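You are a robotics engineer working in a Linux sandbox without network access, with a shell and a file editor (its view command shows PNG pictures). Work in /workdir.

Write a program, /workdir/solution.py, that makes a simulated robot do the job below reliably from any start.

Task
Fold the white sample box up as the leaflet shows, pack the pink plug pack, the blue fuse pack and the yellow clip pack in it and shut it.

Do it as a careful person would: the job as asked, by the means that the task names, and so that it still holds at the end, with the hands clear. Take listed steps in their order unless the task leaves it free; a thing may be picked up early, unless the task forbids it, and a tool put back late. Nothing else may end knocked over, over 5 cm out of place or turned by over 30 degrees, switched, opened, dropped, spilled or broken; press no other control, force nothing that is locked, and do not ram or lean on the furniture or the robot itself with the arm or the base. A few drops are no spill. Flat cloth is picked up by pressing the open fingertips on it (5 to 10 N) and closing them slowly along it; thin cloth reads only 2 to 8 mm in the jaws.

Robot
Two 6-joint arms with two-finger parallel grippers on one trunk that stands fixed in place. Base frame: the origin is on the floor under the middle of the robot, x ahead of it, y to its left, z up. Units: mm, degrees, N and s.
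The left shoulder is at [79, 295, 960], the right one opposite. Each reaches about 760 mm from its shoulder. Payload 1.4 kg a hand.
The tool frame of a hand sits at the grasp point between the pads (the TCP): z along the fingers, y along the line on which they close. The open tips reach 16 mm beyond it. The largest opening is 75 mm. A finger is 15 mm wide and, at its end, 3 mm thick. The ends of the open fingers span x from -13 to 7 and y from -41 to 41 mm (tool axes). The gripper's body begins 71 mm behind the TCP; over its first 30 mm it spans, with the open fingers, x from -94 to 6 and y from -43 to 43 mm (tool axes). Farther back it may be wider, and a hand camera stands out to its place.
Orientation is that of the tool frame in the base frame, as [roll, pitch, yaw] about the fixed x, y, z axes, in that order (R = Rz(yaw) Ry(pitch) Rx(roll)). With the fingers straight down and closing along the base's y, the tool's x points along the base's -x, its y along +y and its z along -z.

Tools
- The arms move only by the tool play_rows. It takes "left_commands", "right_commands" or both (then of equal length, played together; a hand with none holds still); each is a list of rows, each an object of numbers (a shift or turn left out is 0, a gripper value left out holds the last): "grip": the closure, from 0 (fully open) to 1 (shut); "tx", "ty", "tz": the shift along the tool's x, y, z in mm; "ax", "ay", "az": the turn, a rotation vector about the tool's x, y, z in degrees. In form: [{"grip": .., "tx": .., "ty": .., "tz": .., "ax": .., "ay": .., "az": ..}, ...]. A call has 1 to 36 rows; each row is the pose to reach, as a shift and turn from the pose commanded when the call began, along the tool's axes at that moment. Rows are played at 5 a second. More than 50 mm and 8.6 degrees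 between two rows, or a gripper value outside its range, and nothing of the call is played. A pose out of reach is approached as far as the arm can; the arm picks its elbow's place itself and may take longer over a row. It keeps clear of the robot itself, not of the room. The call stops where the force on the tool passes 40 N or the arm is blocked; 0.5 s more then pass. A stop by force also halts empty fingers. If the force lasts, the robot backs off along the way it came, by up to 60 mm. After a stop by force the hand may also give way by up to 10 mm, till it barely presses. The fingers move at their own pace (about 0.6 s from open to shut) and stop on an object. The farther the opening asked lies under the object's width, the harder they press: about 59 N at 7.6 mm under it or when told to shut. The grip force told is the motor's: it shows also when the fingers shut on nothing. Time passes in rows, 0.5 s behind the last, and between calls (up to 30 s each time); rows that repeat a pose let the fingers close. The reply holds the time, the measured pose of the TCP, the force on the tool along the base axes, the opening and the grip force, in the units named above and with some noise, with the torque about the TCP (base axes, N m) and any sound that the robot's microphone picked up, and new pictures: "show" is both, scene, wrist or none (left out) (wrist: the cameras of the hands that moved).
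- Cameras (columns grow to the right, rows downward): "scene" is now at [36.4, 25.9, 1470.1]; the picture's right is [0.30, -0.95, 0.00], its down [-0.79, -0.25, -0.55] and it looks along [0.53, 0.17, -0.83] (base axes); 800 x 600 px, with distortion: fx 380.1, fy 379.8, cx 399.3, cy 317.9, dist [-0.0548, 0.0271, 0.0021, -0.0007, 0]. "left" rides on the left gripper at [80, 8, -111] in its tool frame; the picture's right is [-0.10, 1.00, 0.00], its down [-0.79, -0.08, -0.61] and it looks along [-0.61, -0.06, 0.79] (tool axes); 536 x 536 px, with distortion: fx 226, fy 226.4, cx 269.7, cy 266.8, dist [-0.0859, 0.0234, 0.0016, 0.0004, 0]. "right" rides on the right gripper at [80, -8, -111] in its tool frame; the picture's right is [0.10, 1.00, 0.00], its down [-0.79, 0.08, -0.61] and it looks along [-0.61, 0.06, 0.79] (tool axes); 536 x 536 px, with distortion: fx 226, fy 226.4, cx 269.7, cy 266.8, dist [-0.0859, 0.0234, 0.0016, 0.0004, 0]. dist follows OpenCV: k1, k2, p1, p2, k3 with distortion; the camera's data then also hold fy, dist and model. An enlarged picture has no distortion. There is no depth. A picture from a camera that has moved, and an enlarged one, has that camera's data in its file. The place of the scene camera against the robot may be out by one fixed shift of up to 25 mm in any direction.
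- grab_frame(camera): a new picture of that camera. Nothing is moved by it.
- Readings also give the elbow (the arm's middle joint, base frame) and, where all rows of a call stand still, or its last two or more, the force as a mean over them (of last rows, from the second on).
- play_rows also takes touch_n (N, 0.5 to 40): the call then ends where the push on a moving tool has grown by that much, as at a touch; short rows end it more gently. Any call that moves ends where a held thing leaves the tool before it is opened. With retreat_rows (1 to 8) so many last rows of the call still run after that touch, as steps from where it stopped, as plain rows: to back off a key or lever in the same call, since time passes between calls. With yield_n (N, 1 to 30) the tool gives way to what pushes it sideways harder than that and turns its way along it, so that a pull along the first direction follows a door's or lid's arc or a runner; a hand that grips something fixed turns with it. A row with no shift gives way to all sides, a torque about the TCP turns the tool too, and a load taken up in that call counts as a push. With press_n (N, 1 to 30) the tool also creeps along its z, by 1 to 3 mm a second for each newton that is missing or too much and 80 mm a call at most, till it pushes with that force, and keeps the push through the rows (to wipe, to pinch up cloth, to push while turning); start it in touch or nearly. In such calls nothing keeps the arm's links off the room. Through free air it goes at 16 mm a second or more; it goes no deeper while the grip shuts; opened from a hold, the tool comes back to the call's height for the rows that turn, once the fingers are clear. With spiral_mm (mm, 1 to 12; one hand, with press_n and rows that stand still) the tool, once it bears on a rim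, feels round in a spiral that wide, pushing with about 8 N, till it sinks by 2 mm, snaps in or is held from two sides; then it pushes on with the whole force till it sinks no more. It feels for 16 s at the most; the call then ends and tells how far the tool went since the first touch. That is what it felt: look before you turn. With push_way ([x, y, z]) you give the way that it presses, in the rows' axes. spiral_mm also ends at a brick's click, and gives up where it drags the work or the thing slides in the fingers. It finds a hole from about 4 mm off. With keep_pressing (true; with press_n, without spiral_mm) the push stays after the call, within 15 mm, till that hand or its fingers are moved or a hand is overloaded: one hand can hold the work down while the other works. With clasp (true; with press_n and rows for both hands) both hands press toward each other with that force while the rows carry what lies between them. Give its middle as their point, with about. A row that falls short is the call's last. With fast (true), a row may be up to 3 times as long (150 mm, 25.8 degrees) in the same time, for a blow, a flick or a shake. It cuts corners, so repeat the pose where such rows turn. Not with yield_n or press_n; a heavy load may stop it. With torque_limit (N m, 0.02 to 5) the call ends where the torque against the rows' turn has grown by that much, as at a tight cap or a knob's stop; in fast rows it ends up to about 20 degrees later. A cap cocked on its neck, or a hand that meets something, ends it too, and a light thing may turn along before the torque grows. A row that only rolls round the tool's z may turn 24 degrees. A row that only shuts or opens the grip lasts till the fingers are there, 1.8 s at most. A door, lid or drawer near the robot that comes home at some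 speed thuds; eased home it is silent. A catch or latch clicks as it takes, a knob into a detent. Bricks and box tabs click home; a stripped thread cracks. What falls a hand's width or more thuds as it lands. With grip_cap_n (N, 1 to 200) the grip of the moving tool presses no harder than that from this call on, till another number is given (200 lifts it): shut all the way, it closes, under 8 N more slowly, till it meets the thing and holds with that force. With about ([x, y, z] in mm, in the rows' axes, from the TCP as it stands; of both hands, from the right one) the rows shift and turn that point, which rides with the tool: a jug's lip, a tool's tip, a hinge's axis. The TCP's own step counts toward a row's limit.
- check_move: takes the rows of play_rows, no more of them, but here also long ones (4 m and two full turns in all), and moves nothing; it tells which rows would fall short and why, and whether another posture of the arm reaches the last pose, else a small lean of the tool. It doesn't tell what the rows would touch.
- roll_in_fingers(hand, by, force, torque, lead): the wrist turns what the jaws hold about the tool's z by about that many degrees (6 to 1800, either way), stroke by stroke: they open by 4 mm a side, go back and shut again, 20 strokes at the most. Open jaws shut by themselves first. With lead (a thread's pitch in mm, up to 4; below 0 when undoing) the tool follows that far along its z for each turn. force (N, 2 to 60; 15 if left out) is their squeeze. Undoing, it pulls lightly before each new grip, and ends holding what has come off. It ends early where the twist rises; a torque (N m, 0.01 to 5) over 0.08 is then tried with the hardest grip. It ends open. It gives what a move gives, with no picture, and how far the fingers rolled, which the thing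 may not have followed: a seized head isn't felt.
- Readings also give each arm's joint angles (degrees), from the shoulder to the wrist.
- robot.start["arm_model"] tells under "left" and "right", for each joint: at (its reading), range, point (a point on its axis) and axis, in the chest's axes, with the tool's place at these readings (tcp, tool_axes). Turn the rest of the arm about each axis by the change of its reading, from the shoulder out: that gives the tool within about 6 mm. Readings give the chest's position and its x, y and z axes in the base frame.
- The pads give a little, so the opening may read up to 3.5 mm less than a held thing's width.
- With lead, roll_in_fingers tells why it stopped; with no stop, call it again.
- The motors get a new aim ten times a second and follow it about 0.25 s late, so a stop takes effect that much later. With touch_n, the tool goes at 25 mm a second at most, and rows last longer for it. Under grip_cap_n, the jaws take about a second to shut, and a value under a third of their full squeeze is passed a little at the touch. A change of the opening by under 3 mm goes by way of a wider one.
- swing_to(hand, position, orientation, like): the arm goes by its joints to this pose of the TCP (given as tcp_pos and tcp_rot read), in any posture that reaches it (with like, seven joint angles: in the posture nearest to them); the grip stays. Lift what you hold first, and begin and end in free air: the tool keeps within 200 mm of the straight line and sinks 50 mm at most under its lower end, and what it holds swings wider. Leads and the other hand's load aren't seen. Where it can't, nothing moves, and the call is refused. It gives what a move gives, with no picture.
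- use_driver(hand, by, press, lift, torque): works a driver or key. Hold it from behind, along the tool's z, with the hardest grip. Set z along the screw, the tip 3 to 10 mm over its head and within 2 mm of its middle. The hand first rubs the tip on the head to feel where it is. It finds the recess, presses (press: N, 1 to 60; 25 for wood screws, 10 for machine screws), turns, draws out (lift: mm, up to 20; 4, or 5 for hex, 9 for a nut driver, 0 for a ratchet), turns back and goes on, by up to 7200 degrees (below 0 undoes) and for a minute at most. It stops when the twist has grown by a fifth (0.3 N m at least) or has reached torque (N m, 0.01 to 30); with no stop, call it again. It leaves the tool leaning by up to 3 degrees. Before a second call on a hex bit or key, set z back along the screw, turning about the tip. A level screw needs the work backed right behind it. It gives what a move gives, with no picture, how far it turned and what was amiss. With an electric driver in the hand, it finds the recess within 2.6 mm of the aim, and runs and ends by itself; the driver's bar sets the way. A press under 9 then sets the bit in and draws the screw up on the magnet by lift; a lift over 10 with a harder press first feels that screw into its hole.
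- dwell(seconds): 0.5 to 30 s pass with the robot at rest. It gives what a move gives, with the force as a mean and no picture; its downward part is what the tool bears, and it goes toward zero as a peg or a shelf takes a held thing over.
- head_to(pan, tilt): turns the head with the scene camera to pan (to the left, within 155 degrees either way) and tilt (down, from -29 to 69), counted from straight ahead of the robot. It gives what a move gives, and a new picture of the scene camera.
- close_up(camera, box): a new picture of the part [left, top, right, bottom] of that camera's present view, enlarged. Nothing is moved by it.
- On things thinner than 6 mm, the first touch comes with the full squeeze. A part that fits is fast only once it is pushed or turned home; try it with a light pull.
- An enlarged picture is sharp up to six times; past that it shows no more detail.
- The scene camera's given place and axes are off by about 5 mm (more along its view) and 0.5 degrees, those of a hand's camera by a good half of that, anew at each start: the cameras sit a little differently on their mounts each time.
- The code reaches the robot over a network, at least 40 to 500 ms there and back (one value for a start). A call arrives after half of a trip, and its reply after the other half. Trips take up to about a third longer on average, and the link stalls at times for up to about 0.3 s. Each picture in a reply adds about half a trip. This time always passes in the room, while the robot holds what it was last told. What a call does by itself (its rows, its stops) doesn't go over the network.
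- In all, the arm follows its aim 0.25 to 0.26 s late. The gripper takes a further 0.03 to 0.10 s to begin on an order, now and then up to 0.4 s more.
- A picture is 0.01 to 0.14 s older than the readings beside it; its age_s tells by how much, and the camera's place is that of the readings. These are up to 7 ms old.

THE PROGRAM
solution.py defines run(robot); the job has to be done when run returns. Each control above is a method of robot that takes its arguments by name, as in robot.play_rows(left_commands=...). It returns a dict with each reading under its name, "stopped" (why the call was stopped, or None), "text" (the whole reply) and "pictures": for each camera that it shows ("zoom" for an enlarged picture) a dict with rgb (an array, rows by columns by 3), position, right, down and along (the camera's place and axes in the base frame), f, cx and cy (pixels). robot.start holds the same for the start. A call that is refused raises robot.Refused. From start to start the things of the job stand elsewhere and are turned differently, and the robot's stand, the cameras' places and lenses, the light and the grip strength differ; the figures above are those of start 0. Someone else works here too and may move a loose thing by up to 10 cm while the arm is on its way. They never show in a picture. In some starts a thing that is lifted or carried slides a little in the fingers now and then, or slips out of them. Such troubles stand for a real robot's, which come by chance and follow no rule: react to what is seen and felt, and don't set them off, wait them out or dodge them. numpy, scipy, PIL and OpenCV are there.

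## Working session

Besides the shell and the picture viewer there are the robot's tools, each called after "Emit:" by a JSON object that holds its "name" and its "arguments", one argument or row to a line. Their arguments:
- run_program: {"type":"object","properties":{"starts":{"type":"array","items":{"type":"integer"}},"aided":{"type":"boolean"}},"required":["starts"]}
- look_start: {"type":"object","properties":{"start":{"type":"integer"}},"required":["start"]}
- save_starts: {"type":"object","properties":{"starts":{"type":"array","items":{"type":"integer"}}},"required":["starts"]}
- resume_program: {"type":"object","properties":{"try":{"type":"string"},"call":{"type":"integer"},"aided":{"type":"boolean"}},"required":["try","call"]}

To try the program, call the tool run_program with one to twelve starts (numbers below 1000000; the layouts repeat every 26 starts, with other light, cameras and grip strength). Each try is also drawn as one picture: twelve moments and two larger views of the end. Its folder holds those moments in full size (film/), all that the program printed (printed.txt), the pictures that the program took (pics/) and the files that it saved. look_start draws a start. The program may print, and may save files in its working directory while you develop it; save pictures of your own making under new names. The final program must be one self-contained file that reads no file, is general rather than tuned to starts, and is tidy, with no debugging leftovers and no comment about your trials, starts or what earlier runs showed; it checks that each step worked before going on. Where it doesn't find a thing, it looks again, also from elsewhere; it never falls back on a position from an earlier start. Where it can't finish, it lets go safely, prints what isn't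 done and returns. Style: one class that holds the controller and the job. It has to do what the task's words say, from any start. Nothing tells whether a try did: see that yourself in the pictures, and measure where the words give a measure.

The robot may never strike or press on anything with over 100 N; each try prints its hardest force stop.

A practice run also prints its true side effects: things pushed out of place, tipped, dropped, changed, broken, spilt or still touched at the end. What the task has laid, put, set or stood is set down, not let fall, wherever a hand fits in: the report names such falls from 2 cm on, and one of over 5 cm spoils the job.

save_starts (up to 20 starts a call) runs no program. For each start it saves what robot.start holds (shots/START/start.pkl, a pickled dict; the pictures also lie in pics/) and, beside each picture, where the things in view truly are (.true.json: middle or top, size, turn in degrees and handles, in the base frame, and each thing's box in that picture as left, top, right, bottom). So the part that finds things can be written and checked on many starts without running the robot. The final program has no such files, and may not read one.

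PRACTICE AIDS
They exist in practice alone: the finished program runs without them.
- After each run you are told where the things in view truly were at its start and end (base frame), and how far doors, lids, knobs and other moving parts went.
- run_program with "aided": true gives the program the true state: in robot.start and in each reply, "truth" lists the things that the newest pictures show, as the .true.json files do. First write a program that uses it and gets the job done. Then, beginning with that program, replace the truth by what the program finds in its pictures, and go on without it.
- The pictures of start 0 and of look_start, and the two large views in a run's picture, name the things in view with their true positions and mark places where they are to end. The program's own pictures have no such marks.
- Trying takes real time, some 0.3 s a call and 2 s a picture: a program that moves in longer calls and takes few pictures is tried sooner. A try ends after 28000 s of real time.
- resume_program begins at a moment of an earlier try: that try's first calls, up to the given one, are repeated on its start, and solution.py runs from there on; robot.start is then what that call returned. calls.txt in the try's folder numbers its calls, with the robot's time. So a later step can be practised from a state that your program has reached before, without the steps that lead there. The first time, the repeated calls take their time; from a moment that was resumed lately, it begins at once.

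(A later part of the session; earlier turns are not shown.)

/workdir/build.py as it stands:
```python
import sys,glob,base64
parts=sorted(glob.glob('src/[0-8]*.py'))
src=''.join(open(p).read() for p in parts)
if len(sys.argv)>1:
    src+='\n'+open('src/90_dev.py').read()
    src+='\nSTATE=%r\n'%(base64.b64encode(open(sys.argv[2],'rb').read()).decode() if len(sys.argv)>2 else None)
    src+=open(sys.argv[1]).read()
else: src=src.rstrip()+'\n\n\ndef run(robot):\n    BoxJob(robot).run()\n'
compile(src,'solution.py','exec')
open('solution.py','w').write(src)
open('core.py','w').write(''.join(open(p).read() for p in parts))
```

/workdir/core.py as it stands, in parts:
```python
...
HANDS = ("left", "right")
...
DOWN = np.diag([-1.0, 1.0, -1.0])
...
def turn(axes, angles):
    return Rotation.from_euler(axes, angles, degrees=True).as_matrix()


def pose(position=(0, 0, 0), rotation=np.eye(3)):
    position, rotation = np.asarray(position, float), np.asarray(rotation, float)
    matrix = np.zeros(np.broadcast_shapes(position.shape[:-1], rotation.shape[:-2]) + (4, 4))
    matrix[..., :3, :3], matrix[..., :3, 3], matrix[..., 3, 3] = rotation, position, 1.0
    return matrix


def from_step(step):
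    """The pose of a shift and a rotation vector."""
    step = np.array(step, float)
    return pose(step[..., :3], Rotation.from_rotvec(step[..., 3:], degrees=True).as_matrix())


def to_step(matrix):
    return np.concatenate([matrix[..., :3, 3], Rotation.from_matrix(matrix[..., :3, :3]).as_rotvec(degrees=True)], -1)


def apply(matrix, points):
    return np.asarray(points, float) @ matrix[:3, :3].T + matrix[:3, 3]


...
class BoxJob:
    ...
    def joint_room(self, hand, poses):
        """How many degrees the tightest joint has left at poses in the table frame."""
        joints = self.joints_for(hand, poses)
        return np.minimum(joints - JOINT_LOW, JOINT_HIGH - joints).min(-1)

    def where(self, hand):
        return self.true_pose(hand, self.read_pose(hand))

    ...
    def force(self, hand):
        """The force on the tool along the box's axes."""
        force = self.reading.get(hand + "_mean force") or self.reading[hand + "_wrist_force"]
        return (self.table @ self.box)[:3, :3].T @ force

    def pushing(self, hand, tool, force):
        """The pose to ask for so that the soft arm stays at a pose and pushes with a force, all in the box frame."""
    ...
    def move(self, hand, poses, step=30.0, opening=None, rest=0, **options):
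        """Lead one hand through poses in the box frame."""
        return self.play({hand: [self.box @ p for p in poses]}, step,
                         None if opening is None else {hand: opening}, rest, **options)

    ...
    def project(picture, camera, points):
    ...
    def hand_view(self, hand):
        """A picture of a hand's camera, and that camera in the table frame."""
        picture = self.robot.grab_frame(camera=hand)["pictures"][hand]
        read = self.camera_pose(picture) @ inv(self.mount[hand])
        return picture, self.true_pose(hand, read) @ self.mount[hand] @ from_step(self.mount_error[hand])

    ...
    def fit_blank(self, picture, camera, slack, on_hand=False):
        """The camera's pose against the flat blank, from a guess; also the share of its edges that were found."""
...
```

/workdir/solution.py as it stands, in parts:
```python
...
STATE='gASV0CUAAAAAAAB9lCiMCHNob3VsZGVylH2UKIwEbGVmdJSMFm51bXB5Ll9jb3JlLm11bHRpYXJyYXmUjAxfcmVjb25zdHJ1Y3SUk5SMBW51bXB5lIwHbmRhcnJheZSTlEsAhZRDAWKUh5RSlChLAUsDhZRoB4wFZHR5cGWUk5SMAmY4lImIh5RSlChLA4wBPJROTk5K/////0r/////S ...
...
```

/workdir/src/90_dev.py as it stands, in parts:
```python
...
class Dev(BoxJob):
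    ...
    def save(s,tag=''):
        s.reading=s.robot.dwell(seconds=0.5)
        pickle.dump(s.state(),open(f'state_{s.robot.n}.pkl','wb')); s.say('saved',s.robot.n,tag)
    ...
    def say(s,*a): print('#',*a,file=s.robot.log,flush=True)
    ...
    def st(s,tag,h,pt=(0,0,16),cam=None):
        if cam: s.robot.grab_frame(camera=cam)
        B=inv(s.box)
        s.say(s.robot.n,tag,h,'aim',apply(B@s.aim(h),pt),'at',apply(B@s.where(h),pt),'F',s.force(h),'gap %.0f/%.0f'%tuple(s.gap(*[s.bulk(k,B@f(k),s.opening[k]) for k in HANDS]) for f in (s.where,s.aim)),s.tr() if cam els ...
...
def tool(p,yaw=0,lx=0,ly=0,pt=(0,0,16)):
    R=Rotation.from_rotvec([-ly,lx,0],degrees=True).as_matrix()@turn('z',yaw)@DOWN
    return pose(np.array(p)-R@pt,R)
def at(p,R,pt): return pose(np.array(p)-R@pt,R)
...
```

Emit:
{"name": "resume_program", "arguments": {
  "try": "runs/022_start7",
  "call": 54,
  "aided": true
}}

```text
start 7: the program ran to its end; ended at 166 s after 23 calls; force stops 0; side effects: sample box is still touched; picture: runs/023_start7/film.png
truly, at the start (base frame, mm): white sample box middle [458.0, 43.0, 751.0], turned -5.0 degrees; pink plug pack middle [357.0, -225.0, 759.0], turned -95.0 degrees; white sample box inside top [458.0, 44.0, 753.0], turned -5.0 degrees; blue fuse pack middle [452.0, -289.0, 759.0], turned 8.0 degrees; yellow clip pack middle [484.0, -187.0, 759.0], turned -68.0 degrees; blue trial plug middle [405.0, -365.0, 794.0], turned -90.0 degrees; white sample box left side middle [365.0, 50.0, 751.0], turned to -0.0 degrees (shut 90.0, open 0.0); white sample box left front ear middle [358.0, -35.0, 751.0], turned to -0.0 degrees (shut 90.0, open 0.0); red trial plug middle [405.0, -430.0, 794.0], turned -90.0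 degrees; white sample box left back ear middle [372.0, 133.0, 751.0], turned to 0.0 degrees (shut 90.0, open 0.0); white sample box inner wall middle [447.0, -90.0, 751.0], turned to 0.0 degrees (shut 90.0, open 0.0); white twin adaptor middle [507.0, -400.0, 786.0], turned -90.0 degrees; white sample box front wall middle [451.0, -40.0, 751.0], turned to -0.0 degrees (shut 90.0, open 0.0); white sample box wall top middle [449.0, -65.0, 751.0], turned to -0.0 degrees (shut 90.0, open 0.0); white sample box back wall middle [465.0, 126.0, 751.0], turned to -0.0 degrees (shut 90.0, open 0.0); white sample box left lid wing middle [389.0, 213.0, 751.0], turned to 0.0 degrees (shut 90.0, open 0.0)
truly, at the end (base frame, mm): white sample box middle [374.0, 57.0, 751.0], turned -9.0 degrees; pink plug pack middle [357.0, -225.0, 759.0], turned -95.0 degrees; white sample box inside top [375.0, 58.0, 753.0], turned -9.0 degrees; blue fuse pack middle [452.0, -289.0, 759.0], turned 8.0 degrees; yellow clip pack middle [484.0, -187.0, 759.0], turned -68.0 degrees; white sample box front wall middle [361.0, -26.0, 752.0], turned to 0.9 degrees (shut 90.0, open 0.0); white sample box left side middle [283.0, 72.0, 751.0], turned to -0.6 degrees (shut 90.0, open 0.0); white sample box left back ear middle [296.0, 153.0, 751.0], turned to -0.0 degrees (shut 90.0, open 0.0); white sample box right front ear middle [452.0, -43.0, 752.0], turned to 0.9 degrees (shut 90.0, open 0.0); white sample box wall top middle [357.0, -50.0, 752.0], turned to -0.0 degrees (shut 90.0, open 0.0); white sample box right side middle [466.0, 41.0, 752.0], turned to 0.6 degrees (shut 90.0, open 0.0); white sample box inner wall middle [353.0, -74.0, 753.0], turned to -0.0 degrees (shut 90.0, open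 0.0); white sample box back wall middle [388.0, 139.0, 751.0], turned to 0.0 degrees (shut 90.0, open 0.0); white sample box left front ear middle [269.0, -13.0, 751.0], turned to -0.0 degrees (shut 90.0, open 0.0); white sample box left lid wing middle [319.0, 232.0, 751.0], turned to 0.0 degrees (shut 90.0, open 0.0); white sample box right back ear middle [480.0, 123.0, 752.0], turned to 0.1 degrees (shut 90.0, open 0.0)
truly, parts that move: white sample box left side turns from 90 (shut) to 0 (open) degrees: -0 at the start, -1.2 to 11.7 on the way, -0.6 at the end; white sample box left front ear turns from 90 (shut) to 0 (open) degrees: -0 at the start, -0 to -0 on the way, -0 at the end; white sample box left back ear turns from 90 (shut) to 0 (open) degrees: 0 at the start, 0 to 0 on the way, -0 at the end; white sample box inner wall turns from 90 (shut) to 0 (open) degrees: 0 at the start, 0 to 0 on the way, -0 at the end; white sample box front wall turns from 90 (shut) to 0 (open) degrees: -0 at the start, -0 to 3.2 on the way, 0.9 at the end; white sample box wall top turns from 90 (shut) to 0 (open) degrees: -0 at the start, -0 to -0 on the way, -0 at the end; white sample box back wall turns from 90 (shut) to 0 (open) degrees: -0 at the start, -0.7 to -0 on the way, 0 at the end; white sample box left lid wing turns from 90 (shut) to 0 (open) degrees: 0 at the start, 0 to 0 on the way, 0 at the end
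```

```bash
cd /workdir && ./lg | cut -c1-230 | head -40
```

```text
/workdir/runs/023_start7
# 56 30 left aim [-80.7  41.6  36.8] at [-106.8   59.2   22.3] F [-3.4  0.9 -4.3] gap 28/31 front=3.2 NS=11.7 FFE=3.1 back=-0.7 | box [373.0, 55.0, 756.0] -8.0 tilt 3
# [0.05, -0.1, -0.06]
# 58 60 left aim [-73.6  45.8  48.5] at [-77.7  48.3  49. ] F [-0.3  0.5 -1.3] gap 20/35 front=0.9 FFE=1.0 FS=0.6 NS=-0.7 | box [375.0, 56.0, 751.0] -9.0 tilt 0
# [0.02, -0.02, 0.04]
# 60 back left aim [-120.5   55.    25.6] at [-120.8   58.2   24.7] F [1.  0.5 0.1] gap 40/45 front=0.9 NS=-0.7 FFE=1.0 FS=0.6 | box [375.0, 56.0, 751.0] -9.0 tilt 0
# 62 later left aim [-120.5   55.    25.6] at [-120.8   58.2   24.7] F [1.  0.5 0.1] gap 40/45 front=0.9 NS=-0.7 FFE=1.0 FS=0.6 | box [375.0, 56.0, 751.0] -9.0 tilt 0
# 64 up left aim [-55.   47.8  52.4] at [-56.2  48.3  52.8] F [-1.1  1.   0.6] gap 11/35 front=0.9 FFE=1.0 FS=0.6 NS=-0.7 | box [375.0, 56.0, 751.0] -9.0 tilt 0
# [0.01, -0.05, 0.02]
# 66 back left aim [-113.9   54.9   31.8] at [-115.3   55.5   32.2] F [ 1.9 -0.9  0.1] gap 36/43 front=0.9 NS=-0.7 FFE=1.0 FS=0.6 | box [375.0, 56.0, 751.0] -9.0 tilt 0
# 68 later left aim [-113.9   54.9   31.8] at [-115.3   55.5   32.2] F [ 1.9 -0.9  0.1] gap 36/43 front=0.9 NS=-0.7 FFE=1.0 FS=0.6 | box [375.0, 56.0, 751.0] -9.0 tilt 0
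# 70 up left aim [-45.6  50.5  46. ] at [-46.9  49.8  45.8] F [-2.1  2.   0.4] gap 3/30 front=0.9 FFE=1.0 FS=0.6 NS=-0.7 | box [375.0, 56.0, 751.0] -9.0 tilt 0
# [-0.03, -0.04, 0.02]
# 72 back left aim [-113.9   54.9   31.8] at [-113.4   54.3   29.9] F [ 0.6 -0.7  0.5] gap 33/43 front=0.9 NS=-0.7 FFE=1.0 FS=0.6 | box [375.0, 56.0, 751.0] -9.0 tilt 0
# 74 later left aim [-113.9   54.9   31.8] at [-113.4   54.3   29.9] F [ 0.6 -0.7  0.5] gap 33/43 front=0.9 NS=-0.7 FFE=1.0 FS=0.6 | box [375.0, 56.0, 751.0] -9.0 tilt 0
# 76 later left aim [-113.9   54.9   31.8] at [-113.4   54.3   29.9] F [ 0.6 -0.7  0.5] gap 33/43 front=0.9 NS=-0.6 FFE=0.9 FS=0.6 | box [374.0, 57.0, 751.0] -9.0 tilt 0
# saved 77 
```

```bash
cd /workdir
cat > exp/e16.py <<'E'
def run(robot):
    j=Dev(robot,STATE)
    h='left'; y=20; N=20
    R0=turn('z',-90)@DOWN
    for k,(w,end) in enumerate([(56,-40),(56,-40),(56,-30)]):
        R=turn('y',4.5 if k==0 else 0)@R0; pt=(0,-w/2,16); x=66
        j.say('room',j.joint_room(h,j.box@at([x,y,0],R,pt)))
        if k==0: j.move(h,[at([x,y+100,100],R,pt),at([x,y,50],R,pt)],opening=w)
        j.move(h,[at([x,y,10],R,pt)],opening=w,rest=1); j.st('above',h,pt,h)
        j.move(h,[at([x,y,-3],R,pt),j.pushing(h,at([x,y,3],R,pt),[0,0,-N])],step=12,rest=1); j.st('press',h,pt)
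        j.say('rot err',to_step(inv(j.box@at([x,y,3],R,pt))@j.where(h)),j.reading['left_torque'])
        j.move(h,[],opening=38 if k==0 else 0,rest=3,grip_cap_n=9)
        w=j.reading['left_gripper_width']; pt=(0,-w/2,16); j.st('closed %.1f'%w,h,pt); j.say(j.reading['left_torque'],j.reading['clock'])
        x=apply(inv(j.box)@j.where(h),pt)[0]
        j.move(h,[j.pushing(h,at([x,y,3],turn('y',a)@R0,pt),[0,0,-N]) for a in np.linspace(-2,end,7)],step=40); j.st('roll w %.1f'%(j.reading['left_gripper_width']),h,pt,h); j.say(j.reading['left_torque'],j.reading['clock'])
        j.move(h,[at([x,y,3],turn('y',end/2)@R0,pt)],step=40)
        j.move(h,[at([66,y,8],R0,(0,-28,16))],opening=56); j.st('off',h,pt,h)
    j.robot.dwell(seconds=20); j.st('later',h,pt,h)
    j.save()
E
python3 build.py exp/e16.py runs/017_start7/state_48.pkl
```

```text
(no output)
```

Emit:
{"name": "resume_program", "arguments": {
  "try": "runs/017_start7",
  "call": 48,
  "aided": true
}}

```text
start 7: the program ran to its end; ended at 146 s after 31 calls; force stops 0; side effects: none; picture: runs/024_start7/film.png
truly, at the start (base frame, mm): white sample box middle [458.0, 43.0, 751.0], turned -5.0 degrees; pink plug pack middle [357.0, -225.0, 759.0], turned -95.0 degrees; white sample box inside top [458.0, 44.0, 753.0], turned -5.0 degrees; blue fuse pack middle [452.0, -289.0, 759.0], turned 8.0 degrees; yellow clip pack middle [484.0, -187.0, 759.0], turned -68.0 degrees; blue trial plug middle [405.0, -365.0, 794.0], turned -90.0 degrees; white sample box left side middle [365.0, 50.0, 751.0], turned to -0.0 degrees (shut 90.0, open 0.0); white sample box left front ear middle [358.0, -35.0, 751.0], turned to -0.0 degrees (shut 90.0, open 0.0); red trial plug middle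 [405.0, -430.0, 794.0], turned -90.0 degrees; white sample box left back ear middle [372.0, 133.0, 751.0], turned to 0.0 degrees (shut 90.0, open 0.0); white sample box inner wall middle [447.0, -90.0, 751.0], turned to 0.0 degrees (shut 90.0, open 0.0); white twin adaptor middle [507.0, -400.0, 786.0], turned -90.0 degrees; white sample box front wall middle [451.0, -40.0, 751.0], turned to -0.0 degrees (shut 90.0, open 0.0); white sample box wall top middle [449.0, -65.0, 751.0], turned to -0.0 degrees (shut 90.0, open 0.0); white sample box back wall middle [465.0, 126.0, 751.0], turned to -0.0 degrees (shut 90.0, open 0.0); white sample box left lid wing middle [389.0, 213.0, 751.0], turned to 0.0 degrees (shut 90.0, open 0.0)
truly, at the end (base frame, mm): white sample box middle [367.0, 51.0, 751.0], turned -4.0 degrees; pink plug pack middle [357.0, -225.0, 759.0], turned -95.0 degrees; white sample box inside top [367.0, 53.0, 753.0], turned -4.0 degrees; blue fuse pack middle [452.0, -289.0, 759.0], turned 8.0 degrees; yellow clip pack middle [484.0, -187.0, 759.0], turned -68.0 degrees; white sample box right side middle [460.0, 45.0, 752.0], turned to 1.4 degrees (shut 90.0, open 0.0); white sample box right back ear middle [465.0, 127.0, 752.0], turned to 0.2 degrees (shut 90.0, open 0.0); white sample box right front ear middle [454.0, -40.0, 752.0], turned to 0.0 degrees (shut 90.0, open 0.0); white sample box back wall middle [373.0, 134.0, 752.0], turned to 0.1 degrees (shut 90.0, open 0.0); white sample box front wall middle [362.0, -32.0, 752.0], turned to 0.1 degrees (shut 90.0, open 0.0); white sample box right lid wing middle [460.0, 209.0, 752.0], turned to 0.0 degrees (shut 90.0, open 0.0); white sample box wall top middle [360.0, -57.0, 752.0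], turned to 0.0 degrees (shut 90.0, open 0.0); white sample box lid middle [378.0, 212.0, 752.0], turned to -0.1 degrees (shut 90.0, open 0.0); white sample box inner wall middle [358.0, -82.0, 752.0], turned to -0.0 degrees (shut 90.0, open 0.0); white sample box left side middle [274.0, 57.0, 751.0], turned to -0.0 degrees (shut 90.0, open 0.0); white sample box left back ear middle [280.0, 139.0, 752.0], turned to 0.0 degrees (shut 90.0, open 0.0)
truly, parts that move: white sample box left side turns from 90 (shut) to 0 (open) degrees: -0 at the start, -0 to -0 on the way, -0 at the end; white sample box left front ear turns from 90 (shut) to 0 (open) degrees: -0 at the start, -0 to -0 on the way, -0 at the end; white sample box left back ear turns from 90 (shut) to 0 (open) degrees: 0 at the start, 0 to 0 on the way, 0 at the end; white sample box inner wall turns from 90 (shut) to 0 (open) degrees: 0 at the start, 0 to 0 on the way, -0 at the end; white sample box front wall turns from 90 (shut) to 0 (open) degrees: -0 at the start, -0 to 0.1 on the way, 0.1 at the end; white sample box wall top turns from 90 (shut) to 0 (open) degrees: -0 at the start, -0 to -0 on the way, 0 at the end; white sample box back wall turns from 90 (shut) to 0 (open) degrees: -0 at the start, -0 to 0.2 on the way, 0.1 at the end; white sample box left lid wing turns from 90 (shut) to 0 (open) degrees: 0 at the start, 0 to 0 on the way, 0 at the end
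```

```bash
cd /workdir && ./lg | cut -c1-230 | head -40
```

```text
/workdir/runs/024_start7
# room 14.818392438326796
# 51 above left aim [66. 20. 10.] at [67.1 21.7 14.6] F [-0.2 -0.   0.9] gap 109/105  | box [367.0, 50.0, 752.0] -3.0 tilt 0
# 52 press left aim [ 20.1  38.1 -65.2] at [64.6 23.9  3.2] F [-1.5 -0.5 22. ] gap 105/122 
# rot err [ 3.2 -1.6 -0.3 -0.5  1.4  0.7] [-0.3, -0.69, -0.04]
# 53 closed 39.7 left aim [ 28.   38.1 -67.3] at [73.2 25.3  1.5] F [ 1.3 -1.1 21.8] gap 107/122 
# [-0.15, -0.05, 0.03] 85.9
# 55 roll w 37.1 left aim [-37.5  76.6 -84.9] at [68.5 28.1 -0.3] F [ 1.2 -0.6 23. ] gap 114/178  | box [368.0, 50.0, 751.0] -3.0 tilt 0
# [-0.14, 0.15, -0.11] 88.0
# 58 off left aim [74.2 20.   8. ] at [74.6 21.  11.1] F [-4.7  2.5  0. ] gap 102/99  | box [366.0, 51.0, 751.0] -4.0 tilt 0
# room 24.479471823872778
# 60 above left aim [66. 20. 10.] at [66.9 20.8 11.3] F [-1.6  0.6  0.5] gap 102/99  | box [366.0, 51.0, 751.0] -4.0 tilt 0
# 61 press left aim [  9.8  42.  -63.7] at [63.5 20.   2.3] F [ 2.5 -1.4 22. ] gap 101/118 
# rot err [-0.4 -2.4  0.8  0.3  0.1  0.7] [-0.01, 0.52, 0.14]
# 62 closed 46.1 left aim [ 14.6  42.  -64.7] at [63.7 21.1  1.5] F [ 2.7 -2.  22.2] gap 101/118 
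# [-0.03, 0.39, 0.13] 102.0
# 64 roll w 19.2 left aim [-45.6  76.7 -81.9] at [50.9 25.1 -7.6] F [ 0.7 -3.  20.6] gap 116/179 FS=0.8 | box [366.0, 51.0, 751.0] -4.0 tilt 0
# [-0.17, 0.03, 0.0] 104.1
# 67 off left aim [71. 20.  8.] at [70.2 19.9 12. ] F [-4.3  2.3  0.9] gap 100/99 FS=0.8 | box [366.0, 51.0, 751.0] -4.0 tilt 0
# room 24.479471823872778
# 69 above left aim [66. 20. 10.] at [67.1 20.  13.5] F [-1.3  1.3 -0.3] gap 102/99 FS=0.8 | box [366.0, 51.0, 751.0] -4.0 tilt 0
# 70 press left aim [  9.8  42.  -63.7] at [61.3 20.8  1.2] F [ 4.3 -2.4 22.9] gap 101/118 
# rot err [ 0.4 -4.6  2.1  0.4  0.2  0.7] [-0.01, 0.54, 0.09]
# 71 closed 47.7 left aim [ 13.8  42.  -64.6] at [61.4 20.8  1.2] F [ 3.3 -2.2 22.9] gap 100/118 
# [-0.02, 0.5, 0.05] 117.8
# 73 roll w 18.6 left aim [-43.3  69.6 -72.8] at [46.9 25.1 -6.1] F [ 0.6 -1.8 22.5] gap 102/160 FS=1.4 | box [366.0, 51.0, 751.0] -4.0 tilt 0
# [-0.15, 0.01, 0.08] 120.0
# 76 off left aim [70.2 20.   8. ] at [70.7 19.5  9.6] F [-4.1  3.8  1. ] gap 101/99 FS=1.4 | box [367.0, 51.0, 751.0] -4.0 tilt 0
# 78 later left aim [70.2 20.   8. ] at [70.7 19.5  9.6] F [-4.1  3.8  1. ] gap 101/99 FS=1.4 | box [367.0, 51.0, 751.0] -4.0 tilt 0
# saved 79 
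```

```bash
cd /workdir && cat >> src/90_dev.py <<'E'
def watch(j,h,p,tag,r=50):
    v=j.lens[h]; cam=j.where(h)@j.mount[h]@from_step(j.mount_error[h])
    u=np.clip(j.project(v,cam,apply(j.box,p)),r,535-r)
    z=j.robot.close_up(camera=h,box=[int(a) for a in (*(u-r),*(u+r))])['pictures']['zoom']
    cv2.imwrite(f'w_{j.robot.n:03d}_{tag}.jpg',z['rgb'][...,::-1])
def lens(j):
    j.lens={h:{k:v for k,v in j.robot.grab_frame(camera=h)['pictures'][h].items() if k!='rgb'} for h in HANDS}
E
cat > exp/e16.py <<'E'
def run(robot):
    j=Dev(robot,STATE); lens(j)
    R=turn('z',90)@turn('y',-52)@DOWN
    j.move('right',[at([95,-110,35],R,(7,0,16))],opening=75)
    h='left'; y=20; N=12
    R0=turn('z',-90)@DOWN
    w=56
    R=turn('y',2.5)@R0; pt=(0,-w/2,16); x=66; W=lambda t: watch(j,'right',[90,y,8],t,45)
    j.move(h,[at([x,y+100,100],R,pt),at([x,y,50],R,pt)],opening=w)
    j.move(h,[at([x,y,10],R,pt)],rest=1); j.st('above',h,pt,h); W('above')
    j.save()
    j.move(h,[at([x,y,-3],R,pt)],step=12,rest=1); j.st('touch',h,pt); W('touch')
    j.move(h,[j.pushing(h,at([x,y,3],R,pt),[0,0,-N])],step=12,rest=1); j.st('press',h,pt); W('press')
    j.say('rot err',to_step(inv(j.box@at([x,y,3],R,pt))@j.where(h)),j.reading['left_torque'])
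    j.move(h,[],opening=38,grip_cap_n=8)
    w=j.reading['left_gripper_width']; pt=(0,-w/2,16); j.st('closed %.1f'%w,h,pt); j.say(j.reading['left_torque'],j.reading['clock']); W('closed')
    x=apply(inv(j.box)@j.where(h),pt)[0]
    for a in (-5,-12):
        j.move(h,[j.pushing(h,at([x,y,3],turn('y',a)@R0,pt),[0,0,-N])],step=40); W('roll'); j.st('roll w %.1f'%(j.reading['left_gripper_width']),h,pt,h); j.say(j.reading['left_torque'],j.reading['clock'])
E
python3 build.py exp/e16.py runs/017_start7/state_48.pkl; cat > wm <<'E'
#!/usr/bin/env python3
import sys,glob
from PIL import Image,ImageDraw
d=sorted(glob.glob('/workdir/runs/*'))[-1]
cols=int(sys.argv[1]) if len(sys.argv)>1 else 3
crop=tuple(map(int,sys.argv[2].split(','))) if len(sys.argv)>2 and sys.argv[2]!='-' else None
pat=sys.argv[3] if len(sys.argv)>3 else 'w_*.jpg'
fs=sorted(glob.glob(pat if '/' in pat else d+'/'+pat)); ims=[Image.open(f) for f in fs]
if crop: ims=[m.crop(crop) for m in ims]
w=min(ims[0].width,1500//cols); ims=[m.resize((w,m.height*w//m.width),Image.LANCZOS) for m in ims]; h=max(m.height for m in ims)
o=Image.new('RGB',(w*cols,h*-(-len(ims)//cols)))
for i,(m,f) in enumerate(zip(ims,fs)):
    ImageDraw.Draw(m).text((3,3),f.split('/')[-1][:-4],fill=(255,0,0)); o.paste(m,(i%cols*w,i//cols*h))
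o.save('/workdir/pics/m.jpg',quality=90)
E
chmod +x wm
```

```text
(no output)
```

Emit:
{"name": "resume_program", "arguments": {
  "try": "runs/017_start7",
  "call": 48,
  "aided": true
}}

```text
start 7: the program ran to its end; ended at 98 s after 20 calls; force stops 0; side effects: sample box is still touched; picture: runs/025_start7/film.png
truly, at the start (base frame, mm): white sample box middle [458.0, 43.0, 751.0], turned -5.0 degrees; pink plug pack middle [357.0, -225.0, 759.0], turned -95.0 degrees; white sample box inside top [458.0, 44.0, 753.0], turned -5.0 degrees; blue fuse pack middle [452.0, -289.0, 759.0], turned 8.0 degrees; yellow clip pack middle [484.0, -187.0, 759.0], turned -68.0 degrees; blue trial plug middle [405.0, -365.0, 794.0], turned -90.0 degrees; white sample box left side middle [365.0, 50.0, 751.0], turned to -0.0 degrees (shut 90.0, open 0.0); white sample box left front ear middle [358.0, -35.0, 751.0], turned to -0.0 degrees (shut 90.0, open 0.0); red trial plug middle [405.0, -430.0, 794.0], turned -90.0 degrees; white sample box left back ear middle [372.0, 133.0, 751.0], turned to 0.0 degrees (shut 90.0, open 0.0); white sample box inner wall middle [447.0, -90.0, 751.0], turned to 0.0 degrees (shut 90.0, open 0.0); white twin adaptor middle [507.0, -400.0, 786.0], turned -90.0 degrees; white sample box front wall middle [451.0, -40.0, 751.0], turned to -0.0 degrees (shut 90.0, open 0.0); white sample box wall top middle [449.0, -65.0, 751.0], turned to -0.0 degrees (shut 90.0, open 0.0); white sample box back wall middle [465.0, 126.0, 751.0], turned to -0.0 degrees (shut 90.0, open 0.0); white sample box left lid wing middle [389.0, 213.0, 751.0], turned to 0.0 degrees (shut 90.0, open 0.0)
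truly, at the end (base frame, mm): white sample box middle [367.0, 50.0, 751.0], turned -3.0 degrees; pink plug pack middle [357.0, -225.0, 759.0], turned -95.0 degrees; white sample box inside top [367.0, 52.0, 753.0], turned -3.0 degrees; blue fuse pack middle [452.0, -289.0, 759.0], turned 8.0 degrees; yellow clip pack middle [484.0, -187.0, 759.0], turned -68.0 degrees; white sample box right side middle [460.0, 44.0, 751.0], turned to 0.1 degrees (shut 90.0, open 0.0); white sample box right front ear middle [455.0, -41.0, 752.0], turned to 0.0 degrees (shut 90.0, open 0.0); white sample box right back ear middle [464.0, 127.0, 752.0], turned to 0.1 degrees (shut 90.0, open 0.0); white sample box wall top middle [361.0, -58.0, 752.0], turned to 0.0 degrees (shut 90.0, open 0.0); white sample box back wall middle [372.0, 133.0, 752.0], turned to 0.1 degrees (shut 90.0, open 0.0); white sample box inner wall middle [359.0, -83.0, 752.0], turned to -0.0 degrees (shut 90.0, open 0.0); white sample box front wall middle [362.0, -33.0, 752.0], turned to 0.1 degrees (shut 90.0, open 0.0); white sample box right lid wing middle [459.0, 209.0, 752.0], turned to 0.0 degrees (shut 90.0, open 0.0); white sample box lid middle [376.0, 211.0, 752.0], turned to -0.1 degrees (shut 90.0, open 0.0); white sample box left side middle [274.0, 55.0, 752.0], turned to -0.0 degrees (shut 90.0, open 0.0); white sample box left back ear middle [279.0, 138.0, 752.0], turned to 0.0 degrees (shut 90.0, open 0.0)
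truly, parts that move: white sample box left side turns from 90 (shut) to 0 (open) degrees: -0 at the start, -0 to -0 on the way, -0 at the end; white sample box left front ear turns from 90 (shut) to 0 (open) degrees: -0 at the start, -0 to -0 on the way, 0 at the end; white sample box left back ear turns from 90 (shut) to 0 (open) degrees: 0 at the start, 0 to 0 on the way, 0 at the end; white sample box inner wall turns from 90 (shut) to 0 (open) degrees: 0 at the start, 0 to 0 on the way, -0 at the end; white sample box front wall turns from 90 (shut) to 0 (open) degrees: -0 at the start, -0 to 0.1 on the way, 0.1 at the end; white sample box wall top turns from 90 (shut) to 0 (open) degrees: -0 at the start, -0 to -0 on the way, 0 at the end; white sample box back wall turns from 90 (shut) to 0 (open) degrees: -0 at the start, -0 to 0.2 on the way, 0.1 at the end; white sample box left lid wing turns from 90 (shut) to 0 (open) degrees: 0 at the start, 0 to 0 on the way, 0 at the end
```

```bash
cd /workdir && ./lg | cut -c1-230 | head -40; ./wm 3 20,130,520,370
```

```text
/workdir/runs/025_start7
# 54 above left aim [66. 20. 10.] at [69.5 21.1 15.5] F [-0.3 -0.8 -1. ] gap 35/31  | box [367.0, 50.0, 752.0] -3.0 tilt 0
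# saved 56 
# 57 touch left aim [66. 20. -3.] at [68.3 20.8  4.2] F [0.6 0.5 3. ] gap 29/25 
# 59 press left aim [ 34.2  34.7 -36.5] at [65.  22.6  3.6] F [ 0.   0.  12.2] gap 28/29 
# rot err [ 2.2 -1.  -0.5  0.1  0.4  0.6] [-0.04, 0.29, 0.08]
# 61 closed 44.5 left aim [ 39.8  34.7 -37.5] at [67.6 22.7  3.3] F [ 1.1 -0.7 12.8] gap 27/29 
# [-0.05, 0.25, 0.06] 94.4
# 65 roll w 44.2 left aim [ 26.2  38.8 -37.1] at [66.5 22.3  3.3] F [ 4.1 -3.8 13.5] gap 33/39 FS=9.1 | box [367.0, 50.0, 751.0] -3.0 tilt 0
# [0.0, 0.42, 0.01] 95.5
# 68 roll w 39.4 left aim [ 18.1  42.7 -38.9] at [63.8 22.4  2.8] F [ 2.8 -1.9 14.2] gap 33/33  | box [367.0, 50.0, 751.0] -3.0 tilt 0
# [-0.09, 0.24, 0.09] 97.1
```

View /workdir/pics/m.jpg

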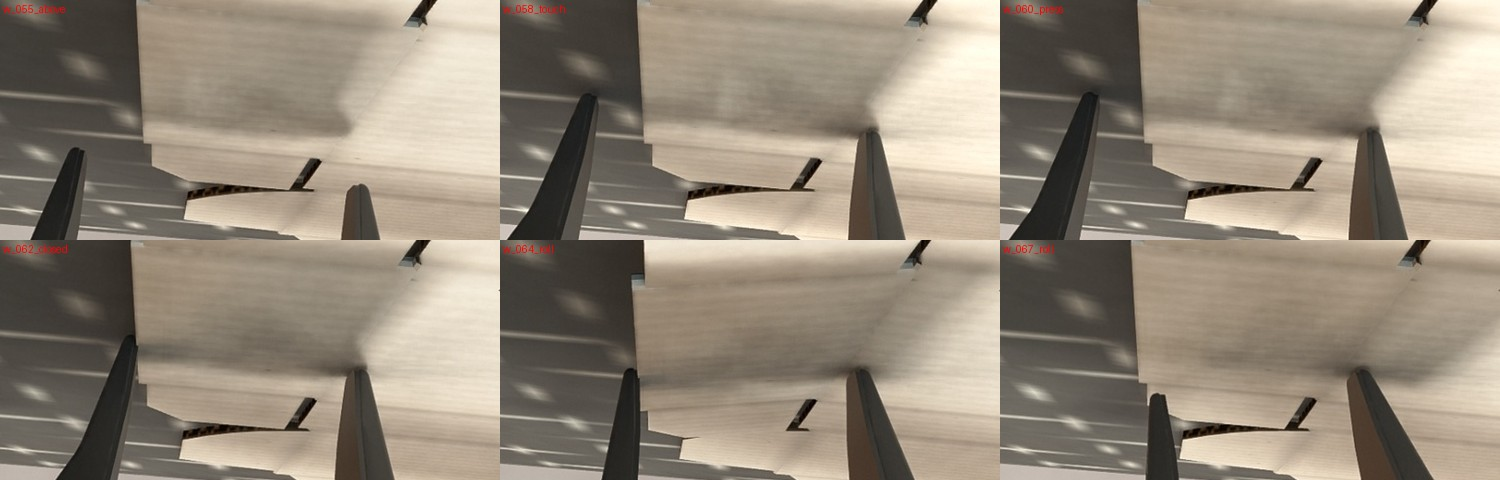

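```bash
cd /workdir && cat > exp/e17.py <<'E'
def run(robot):
    j=Dev(robot,STATE); lens(j)
    R=turn('z',100)@turn('y',-52)@DOWN
    j.move('right',[at([-55,-150,35],R,(7,0,16))],opening=75)
    h='left'; y=20; N=14
    R0=turn('z',-90)@DOWN; W=lambda t: watch(j,'right',[-85,y,15],t,45)
    for k,(w,a0,end) in enumerate([(56,-25,15),(50,-25,20),(40,-20,25)]):
        R=turn('y',a0)@R0; pt=(0,w/2,16); x=-66
        j.say('room',j.joint_room(h,j.box@at([x,y,0],R,pt)),j.joint_room(h,j.box@at([x,y,0],turn('y',end)@R0,pt)))
        if k==0: j.move(h,[at([x,y+100,100],R,pt),at([x,y,50],R,pt)],opening=w)
        j.move(h,[at([x,y,10],R,pt)],opening=w); j.st('above',h,pt,h)
        j.move(h,[at([x,y,-3],R,pt),j.pushing(h,at([x,y,3],R,pt),[0,0,-N])],step=12,rest=1); j.st('press',h,pt)
        j.move(h,[],opening=30 if k==0 else 0,grip_cap_n=8)
        w=j.reading['left_gripper_width']; pt=(0,w/2,16); j.st('closed %.1f'%w,h,pt,h); j.say(j.reading['left_torque'],j.reading['clock']); W('closed')
        x=apply(inv(j.box)@j.where(h),pt)[0]
        j.move(h,[j.pushing(h,at([x,y,3],turn('y',a)@R0,pt),[0,0,-N]) for a in np.linspace(a0,end,7)[1:]],step=40); j.st('roll w %.1f'%(j.reading['left_gripper_width']),h,pt,h); j.say(j.reading['left_torque'],j.reading['clock']); W('roll')
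        j.move(h,[j.pushing(h,at([x,y,3],turn('y',a0)@R0,pt),[0,0,-4])],step=40,opening=56); j.st('off',h,pt,h); W('off')
        j.robot.dwell(seconds=10); j.st('later',h,pt,h)
    j.robot.dwell(seconds=30); j.st('later',h,pt,h)
    j.save()
E
python3 build.py exp/e17.py runs/017_start7/state_48.pkl
```

```text
(no output)
```

Emit:
{"name": "resume_program", "arguments": {
  "try": "runs/017_start7",
  "call": 48,
  "aided": true
}}

```text
start 7: the program ran to its end; ended at 179 s after 49 calls; force stops 0; side effects: sample box on the floor; picture: runs/026_start7/film.png
truly, at the start (base frame, mm): white sample box middle [458.0, 43.0, 751.0], turned -5.0 degrees; pink plug pack middle [357.0, -225.0, 759.0], turned -95.0 degrees; white sample box inside top [458.0, 44.0, 753.0], turned -5.0 degrees; blue fuse pack middle [452.0, -289.0, 759.0], turned 8.0 degrees; yellow clip pack middle [484.0, -187.0, 759.0], turned -68.0 degrees; blue trial plug middle [405.0, -365.0, 794.0], turned -90.0 degrees; white sample box left side middle [365.0, 50.0, 751.0], turned to -0.0 degrees (shut 90.0, open 0.0); white sample box left front ear middle [358.0, -35.0, 751.0], turned to -0.0 degrees (shut 90.0, open 0.0); red trial plug middle [405.0, -430.0, 794.0], turned -90.0 degrees; white sample box left back ear middle [372.0, 133.0, 751.0], turned to 0.0 degrees (shut 90.0, open 0.0); white sample box inner wall middle [447.0, -90.0, 751.0], turned to 0.0 degrees (shut 90.0, open 0.0); white twin adaptor middle [507.0, -400.0, 786.0], turned -90.0 degrees; white sample box front wall middle [451.0, -40.0, 751.0], turned to -0.0 degrees (shut 90.0, open 0.0); white sample box wall top middle [449.0, -65.0, 751.0], turned to -0.0 degrees (shut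 90.0, open 0.0); white sample box back wall middle [465.0, 126.0, 751.0], turned to -0.0 degrees (shut 90.0, open 0.0); white sample box left lid wing middle [389.0, 213.0, 751.0], turned to 0.0 degrees (shut 90.0, open 0.0)
truly, at the end (base frame, mm): white sample box middle [241.0, 194.0, 32.0], turned -125.0 degrees; pink plug pack middle [357.0, -225.0, 759.0], turned -95.0 degrees; white sample box inside top [239.0, 195.0, 30.0], turned -125.0 degrees; blue fuse pack middle [452.0, -289.0, 759.0], turned 8.0 degrees; yellow clip pack middle [484.0, -187.0, 759.0], turned -68.0 degrees; blue trial plug middle [405.0, -365.0, 794.0], turned -90.0 degrees; red trial plug middle [405.0, -430.0, 794.0], turned -90.0 degrees; white twin adaptor middle [507.0, -400.0, 786.0], turned -90.0 degrees; sample box leaflet middle [700.0, -30.0, 883.0], turned -100.0 degrees
truly, parts that move: white sample box left side turns from 90 (shut) to 0 (open) degrees: -0 at the start, -0.2 to -0 on the way, -0.2 at the end; white sample box left front ear turns from 90 (shut) to 0 (open) degrees: -0 at the start, -0 to -0 on the way, 0 at the end; white sample box left back ear turns from 90 (shut) to 0 (open) degrees: 0 at the start, 0 to 0 on the way, 0 at the end; white sample box inner wall turns from 90 (shut) to 0 (open) degrees: 0 at the start, 0 to 0 on the way, -0 at the end; white sample box front wall turns from 90 (shut) to 0 (open) degrees: -0 at the start, -0 to 0.1 on the way, 0.1 at the end; white sample box wall top turns from 90 (shut) to 0 (open) degrees: -0 at the start, -0 to -0 on the way, 0 at the end; white sample box back wall turns from 90 (shut) to 0 (open) degrees: -0 at the start, -0 to -0 on the way, 0 at the end; white sample box left lid wing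 turns from 90 (shut) to 0 (open) degrees: 0 at the start, 0 to 0 on the way, 0 at the end
```

```bash
cd /workdir && ./lg | cut -c1-230 | head -40; ./wm 3 20,100,520,400
```

```text
/workdir/runs/026_start7
# room 44.489996393857325 33.467527550017785
# 54 above left aim [-66.  20.  10.] at [-65.6  20.9  12.8] F [0.9 0.3 0.4] gap 67/66  | box [367.0, 50.0, 752.0] -3.0 tilt 0
# 55 press left aim [-103.5   49.   -29.8] at [-100.5   47.5  -28.3] F [ 0.3 -1.   1.5] gap 80/82 
# 57 closed 31.7 left aim [-115.2   49.4  -33. ] at [-115.1   50.3  -33.1] F [0.1 0.2 0.2] gap 82/82  | box [330.0, 56.0, 758.0] -9.0 tilt 31
# [0.02, -0.03, 0.0] 88.2
59 play_rows 90.5 [([0.5, 1.0, -0.5], 31.7), ([0.1, 0.2, 1.1], 74.2)] ["left hand out of reach, approached as far as the arm can: row 1 (row 1: the arm would meet the robot's body; short by 20.0 mm and 3.0 degrees)"] 
# 60 roll w 31.7 left aim [-125.    51.1  -27.9] at [-125.    51.1  -27.9] F [ 0.4  1.  -0.5] gap 83/84  | box [328.0, 56.0, 755.0] -9.0 tilt 23
# [-0.01, 0.01, 0.07] 90.5
62 play_rows 91.9 [([0.3, 0.9, -0.8], 55.7), ([0.1, 0.0, -0.1], 74.2)] ["left hand out of reach, approached as far as the arm can: row 1 (row 1: the arm would meet the robot's body; short by 14.0 mm and 4.0 degrees)"] 
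# 63 off left aim [-124.9   50.9  -27.3] at [-124.9   50.9  -27.3] F [ 0.2  0.9 -0.8] gap 83/83  | box [328.0, 56.0, 755.0] -9.0 tilt 25
# 66 later left aim [-124.9   50.9  -27.3] at [-124.9   50.9  -27.3] F [ 0.2  0.9 -0.8] gap 83/83  | box [328.0, 56.0, 755.0] -9.0 tilt 25
# room 44.843695451084045 26.807272607795085
# 68 above left aim [-66.  20.  10.] at [-71.6  20.7   2.5] F [-1.1  0.3 -0.5] gap 65/65  | box [331.0, 55.0, 755.0] -7.0 tilt 17
# 69 press left aim [-104.2   49.3  -29.8] at [-102.5   45.4  -28.7] F [-1.3 -0.9  0.4] gap 78/81 
70 play_rows 110.8 [([0.3, 0.0, -0.2], 0.0), ([-0.6, -0.7, -0.2], 74.2)] ['heard: thud, thud'] 
# 71 closed 0.0 left aim [-128.3   50.   -36.4] at [-129.    48.   -37.9] F [-0.1 -0.   0.1] gap 79/81  | box [241.0, 194.0, 32.0] -125.0 tilt 164
# [0.02, -0.01, 0.0] 110.8
73 play_rows 112.2 [([2.4, 0.0, -1.4], 0.0), ([0.2, -0.6, 0.1], 74.2)] ["left hand out of reach, approached as far as the arm can: row 1 (row 1: the arm would meet the robot's body; short by 17.0 mm and 3.0 degrees)"] 
# 74 roll w 0.0 left aim [-142.3   48.3  -31.2] at [-142.3   48.3  -31.2] F [ 2.4  0.1 -1.4] gap 79/80  | box [241.0, 194.0, 32.0] -125.0 tilt 164
# [-0.05, 0.05, 0.02] 112.2
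76 play_rows 114.0 [([2.6, -0.1, -0.9], 56.0), ([-0.7, 0.1, -0.1], 74.2)] ["left hand out of reach, approached as far as the arm can: row 1 (row 1: the arm would meet the robot's body; short by 14.0 mm and 5.0 degrees)"] 
# 77 off left aim [-141.3   47.7  -29. ] at [-141.3   47.7  -29. ] F [ 2.6  0.1 -0.9] gap 79/80  | box [241.0, 194.0, 32.0] -125.0 tilt 164
# 80 later left aim [-141.3   47.7  -29. ] at [-141.3   47.7  -29. ] F [ 2.6  0.1 -0.9] gap 79/80  | box [241.0, 194.0, 32.0] -125.0 tilt 164
# room 48.56637908858248 19.70993787844192
# 82 above left aim [-66.  20.  10.] at [-74.5  18.8   8.2] F [-0.2  0.6 -2.3] gap 63/63  | box [241.0, 194.0, 32.0] -125.0 tilt 164
# 83 press left aim [-104.2   48.6  -27.6] at [-106.9   44.7  -26.8] F [-1.2  0.3  0.2] gap 72/74 
# 85 closed 0.0 left aim [-123.8   49.   -31.4] at [-128.4   47.2  -31.8] F [-0.1  0.1 -0. ] gap 73/74  | box [241.0, 194.0, 32.0] -125.0 tilt 164
# [0.0, 0.0, 0.04] 132.4
87 play_rows 133.8 [([1.5, 1.3, -1.1], 0.0), ([-0.4, 0.3, 0.7], 74.2)] ["left hand out of reach, approached as far as the arm can: row 1 (row 1: the arm would meet the robot's body; short by 9.0 mm and 1.0 degrees)"] 
# 88 roll w 0.0 left aim [-150.8   45.3  -22.3] at [-150.8   45.3  -22.3] F [ 1.4  1.4 -1.1] gap 74/75  | box [241.0, 194.0, 32.0] -125.0 tilt 164
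# [0.02, 0.08, 0.05] 133.8
90 play_rows 135.7 [([2.4, 1.5, -1.2], 56.0), ([1.0, -0.1, -0.1], 74.2)] ["left hand out of reach, approached as far as the arm can: row 1 (row 1: the arm would meet the robot's body; short by 12.0 mm and 5.0 degrees)"] 
# 91 off left aim [-142.3   43.9  -20.1] at [-142.3   43.9  -20.1] F [ 2.3  1.6 -1.2] gap 73/74  | box [241.0, 194.0, 32.0] -125.0 tilt 164
# 94 later left aim [-142.3   43.9  -20.1] at [-142.3   43.9  -20.1] F [ 2.3  1.6 -1.2] gap 73/74  | box [241.0, 194.0, 32.0] -125.0 tilt 164
# 96 later left aim [-142.3   43.9  -20.1] at [-142.3   43.9  -20.1] F [ 2.3  1.6 -1.2] gap 73/74  | box [241.0, 194.0, 32.0] -125.0 tilt 164
# saved 97 
```

View /workdir/pics/m.jpg

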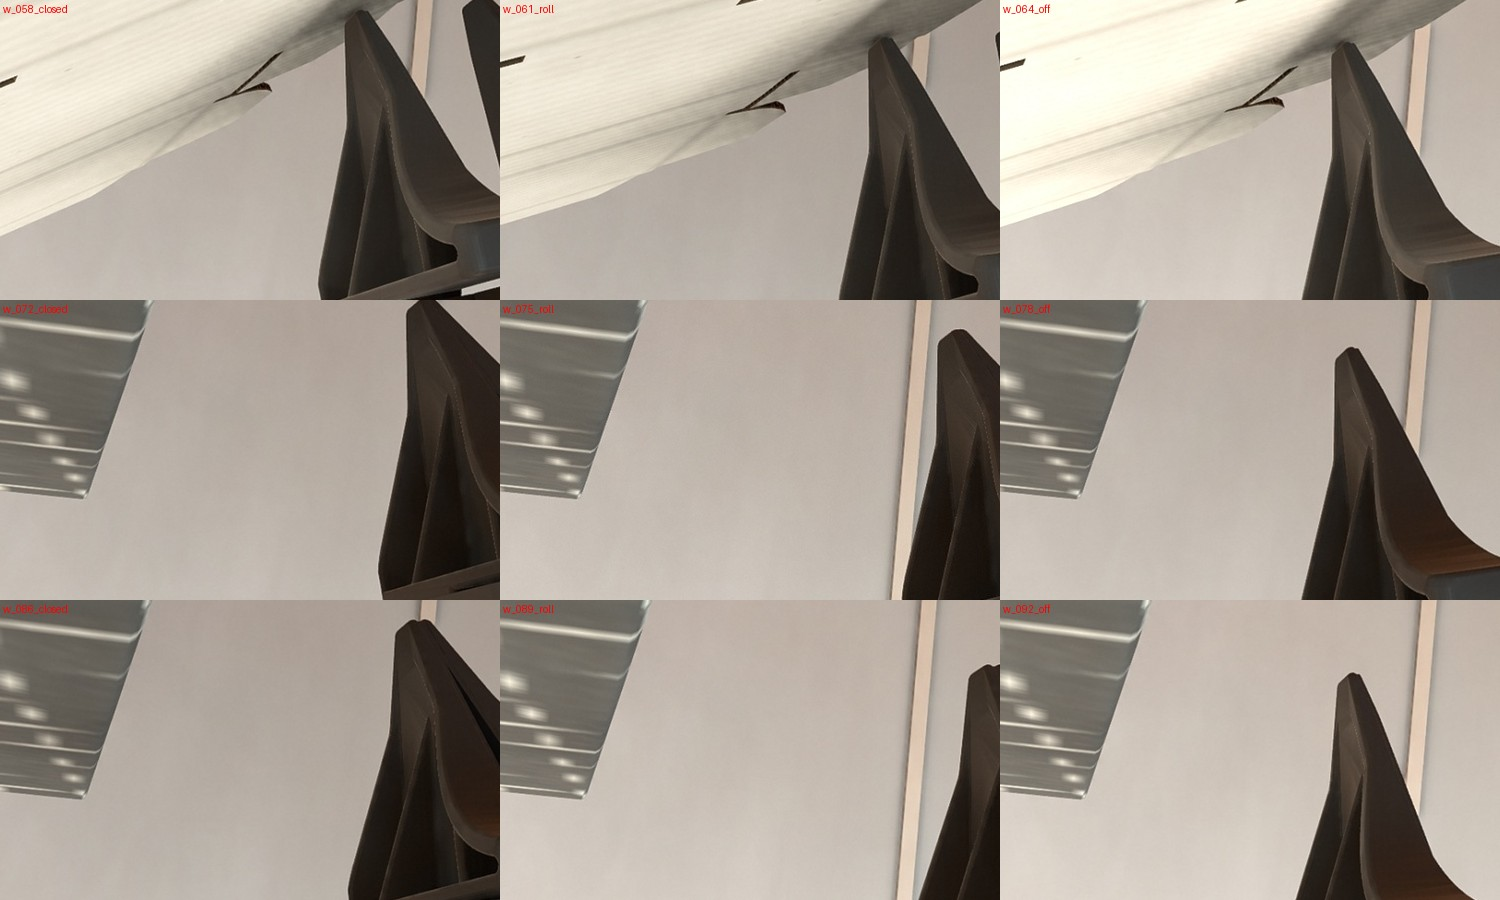

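```bash
cd /workdir && cat > exp/e17.py <<'E'
def run(robot):
    j=Dev(robot,STATE); lens(j)
    h='left'; y=48
    R=turn('y',-18)@turn('x',-10)@turn('z',-90)@DOWN; pt=(7,-2.7,16)
    j.move(h,[at([100,y,60],R,pt),at([123,y,12],R,pt)],opening=0,rest=1)
    j.move(h,[at([123,y,-7],R,pt),at([42,y,-9],R,pt)],step=6,rest=1); j.st('drag',h,pt,h)
    j.move(h,[at([60,y,0],R,pt),at([65,y,40],R,pt)],step=15)
    j.move(h,[tool([0,20,70],-30,-20,10)],opening=75,rest=1); j.st('off',h,pt,h)
    pic,cam=j.hand_view(h)
    j.box=pose([-58,0,0])
    cam2,share=j.fit_blank(pic,inv(j.box)@cam,4,True); B=cam@inv(cam2); j.say(share,to_step(B))
    j.box=pose([*B[:2,3],0],turn('z',to_step(B)[5]))
    R=turn('z',100)@turn('y',-52)@DOWN
    j.move('right',[at([-55,-150,35],R,(7,0,16))],opening=75)
    j.save()
    h='left'; y=20; N=14
    R0=turn('z',-90)@DOWN; W=lambda t: watch(j,'right',[-85,y,15],t,45)
    for k,(w,a0,end) in enumerate([(56,-22,15),(50,-22,20),(40,-15,25)]):
        R=turn('y',a0)@R0; pt=(0,w/2,16); x=-66
        j.move(h,[at([x,y,10],R,pt)],opening=w); j.st('above',h,pt,h)
        j.move(h,[at([x,y,-5],R,pt)],step=12); j.st('touch',h,pt)
        if j.force(h)[2]<1.5: return
        j.move(h,[j.pushing(h,at([x,y,3],R,pt),[0,0,-N])],step=12,rest=1); j.st('press',h,pt)
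        j.move(h,[],opening=30 if k==0 else 0,grip_cap_n=8)
        w=j.reading['left_gripper_width']; pt=(0,w/2,16); j.st('closed %.1f'%w,h,pt,h); j.say(j.reading['left_torque'],j.reading['clock']); W('closed')
        x=apply(inv(j.box)@j.where(h),pt)[0]
        j.move(h,[j.pushing(h,at([x,y,3],turn('y',a)@R0,pt),[0,0,-N]) for a in np.linspace(a0,end,7)[1:]],step=40); j.st('roll w %.1f'%(j.reading['left_gripper_width']),h,pt,h); j.say(j.reading['left_torque'],j.reading['clock']); W('roll')
        j.move(h,[j.pushing(h,at([x,y,3],turn('y',a0)@R0,pt),[0,0,-4])],step=40,opening=56); j.st('off',h,pt,h); W('off')
        j.robot.dwell(seconds=10); j.st('later',h,pt,h)
    j.robot.dwell(seconds=30); j.st('later',h,pt,h)
    j.save()
E
sed -i "s/z\['rgb'\]\[...,::-1\])/z['rgb'][::-1,::-1,::-1])/" src/90_dev.py
python3 build.py exp/e17.py runs/005_start7/state_37.pkl
```

```text
(no output)
```

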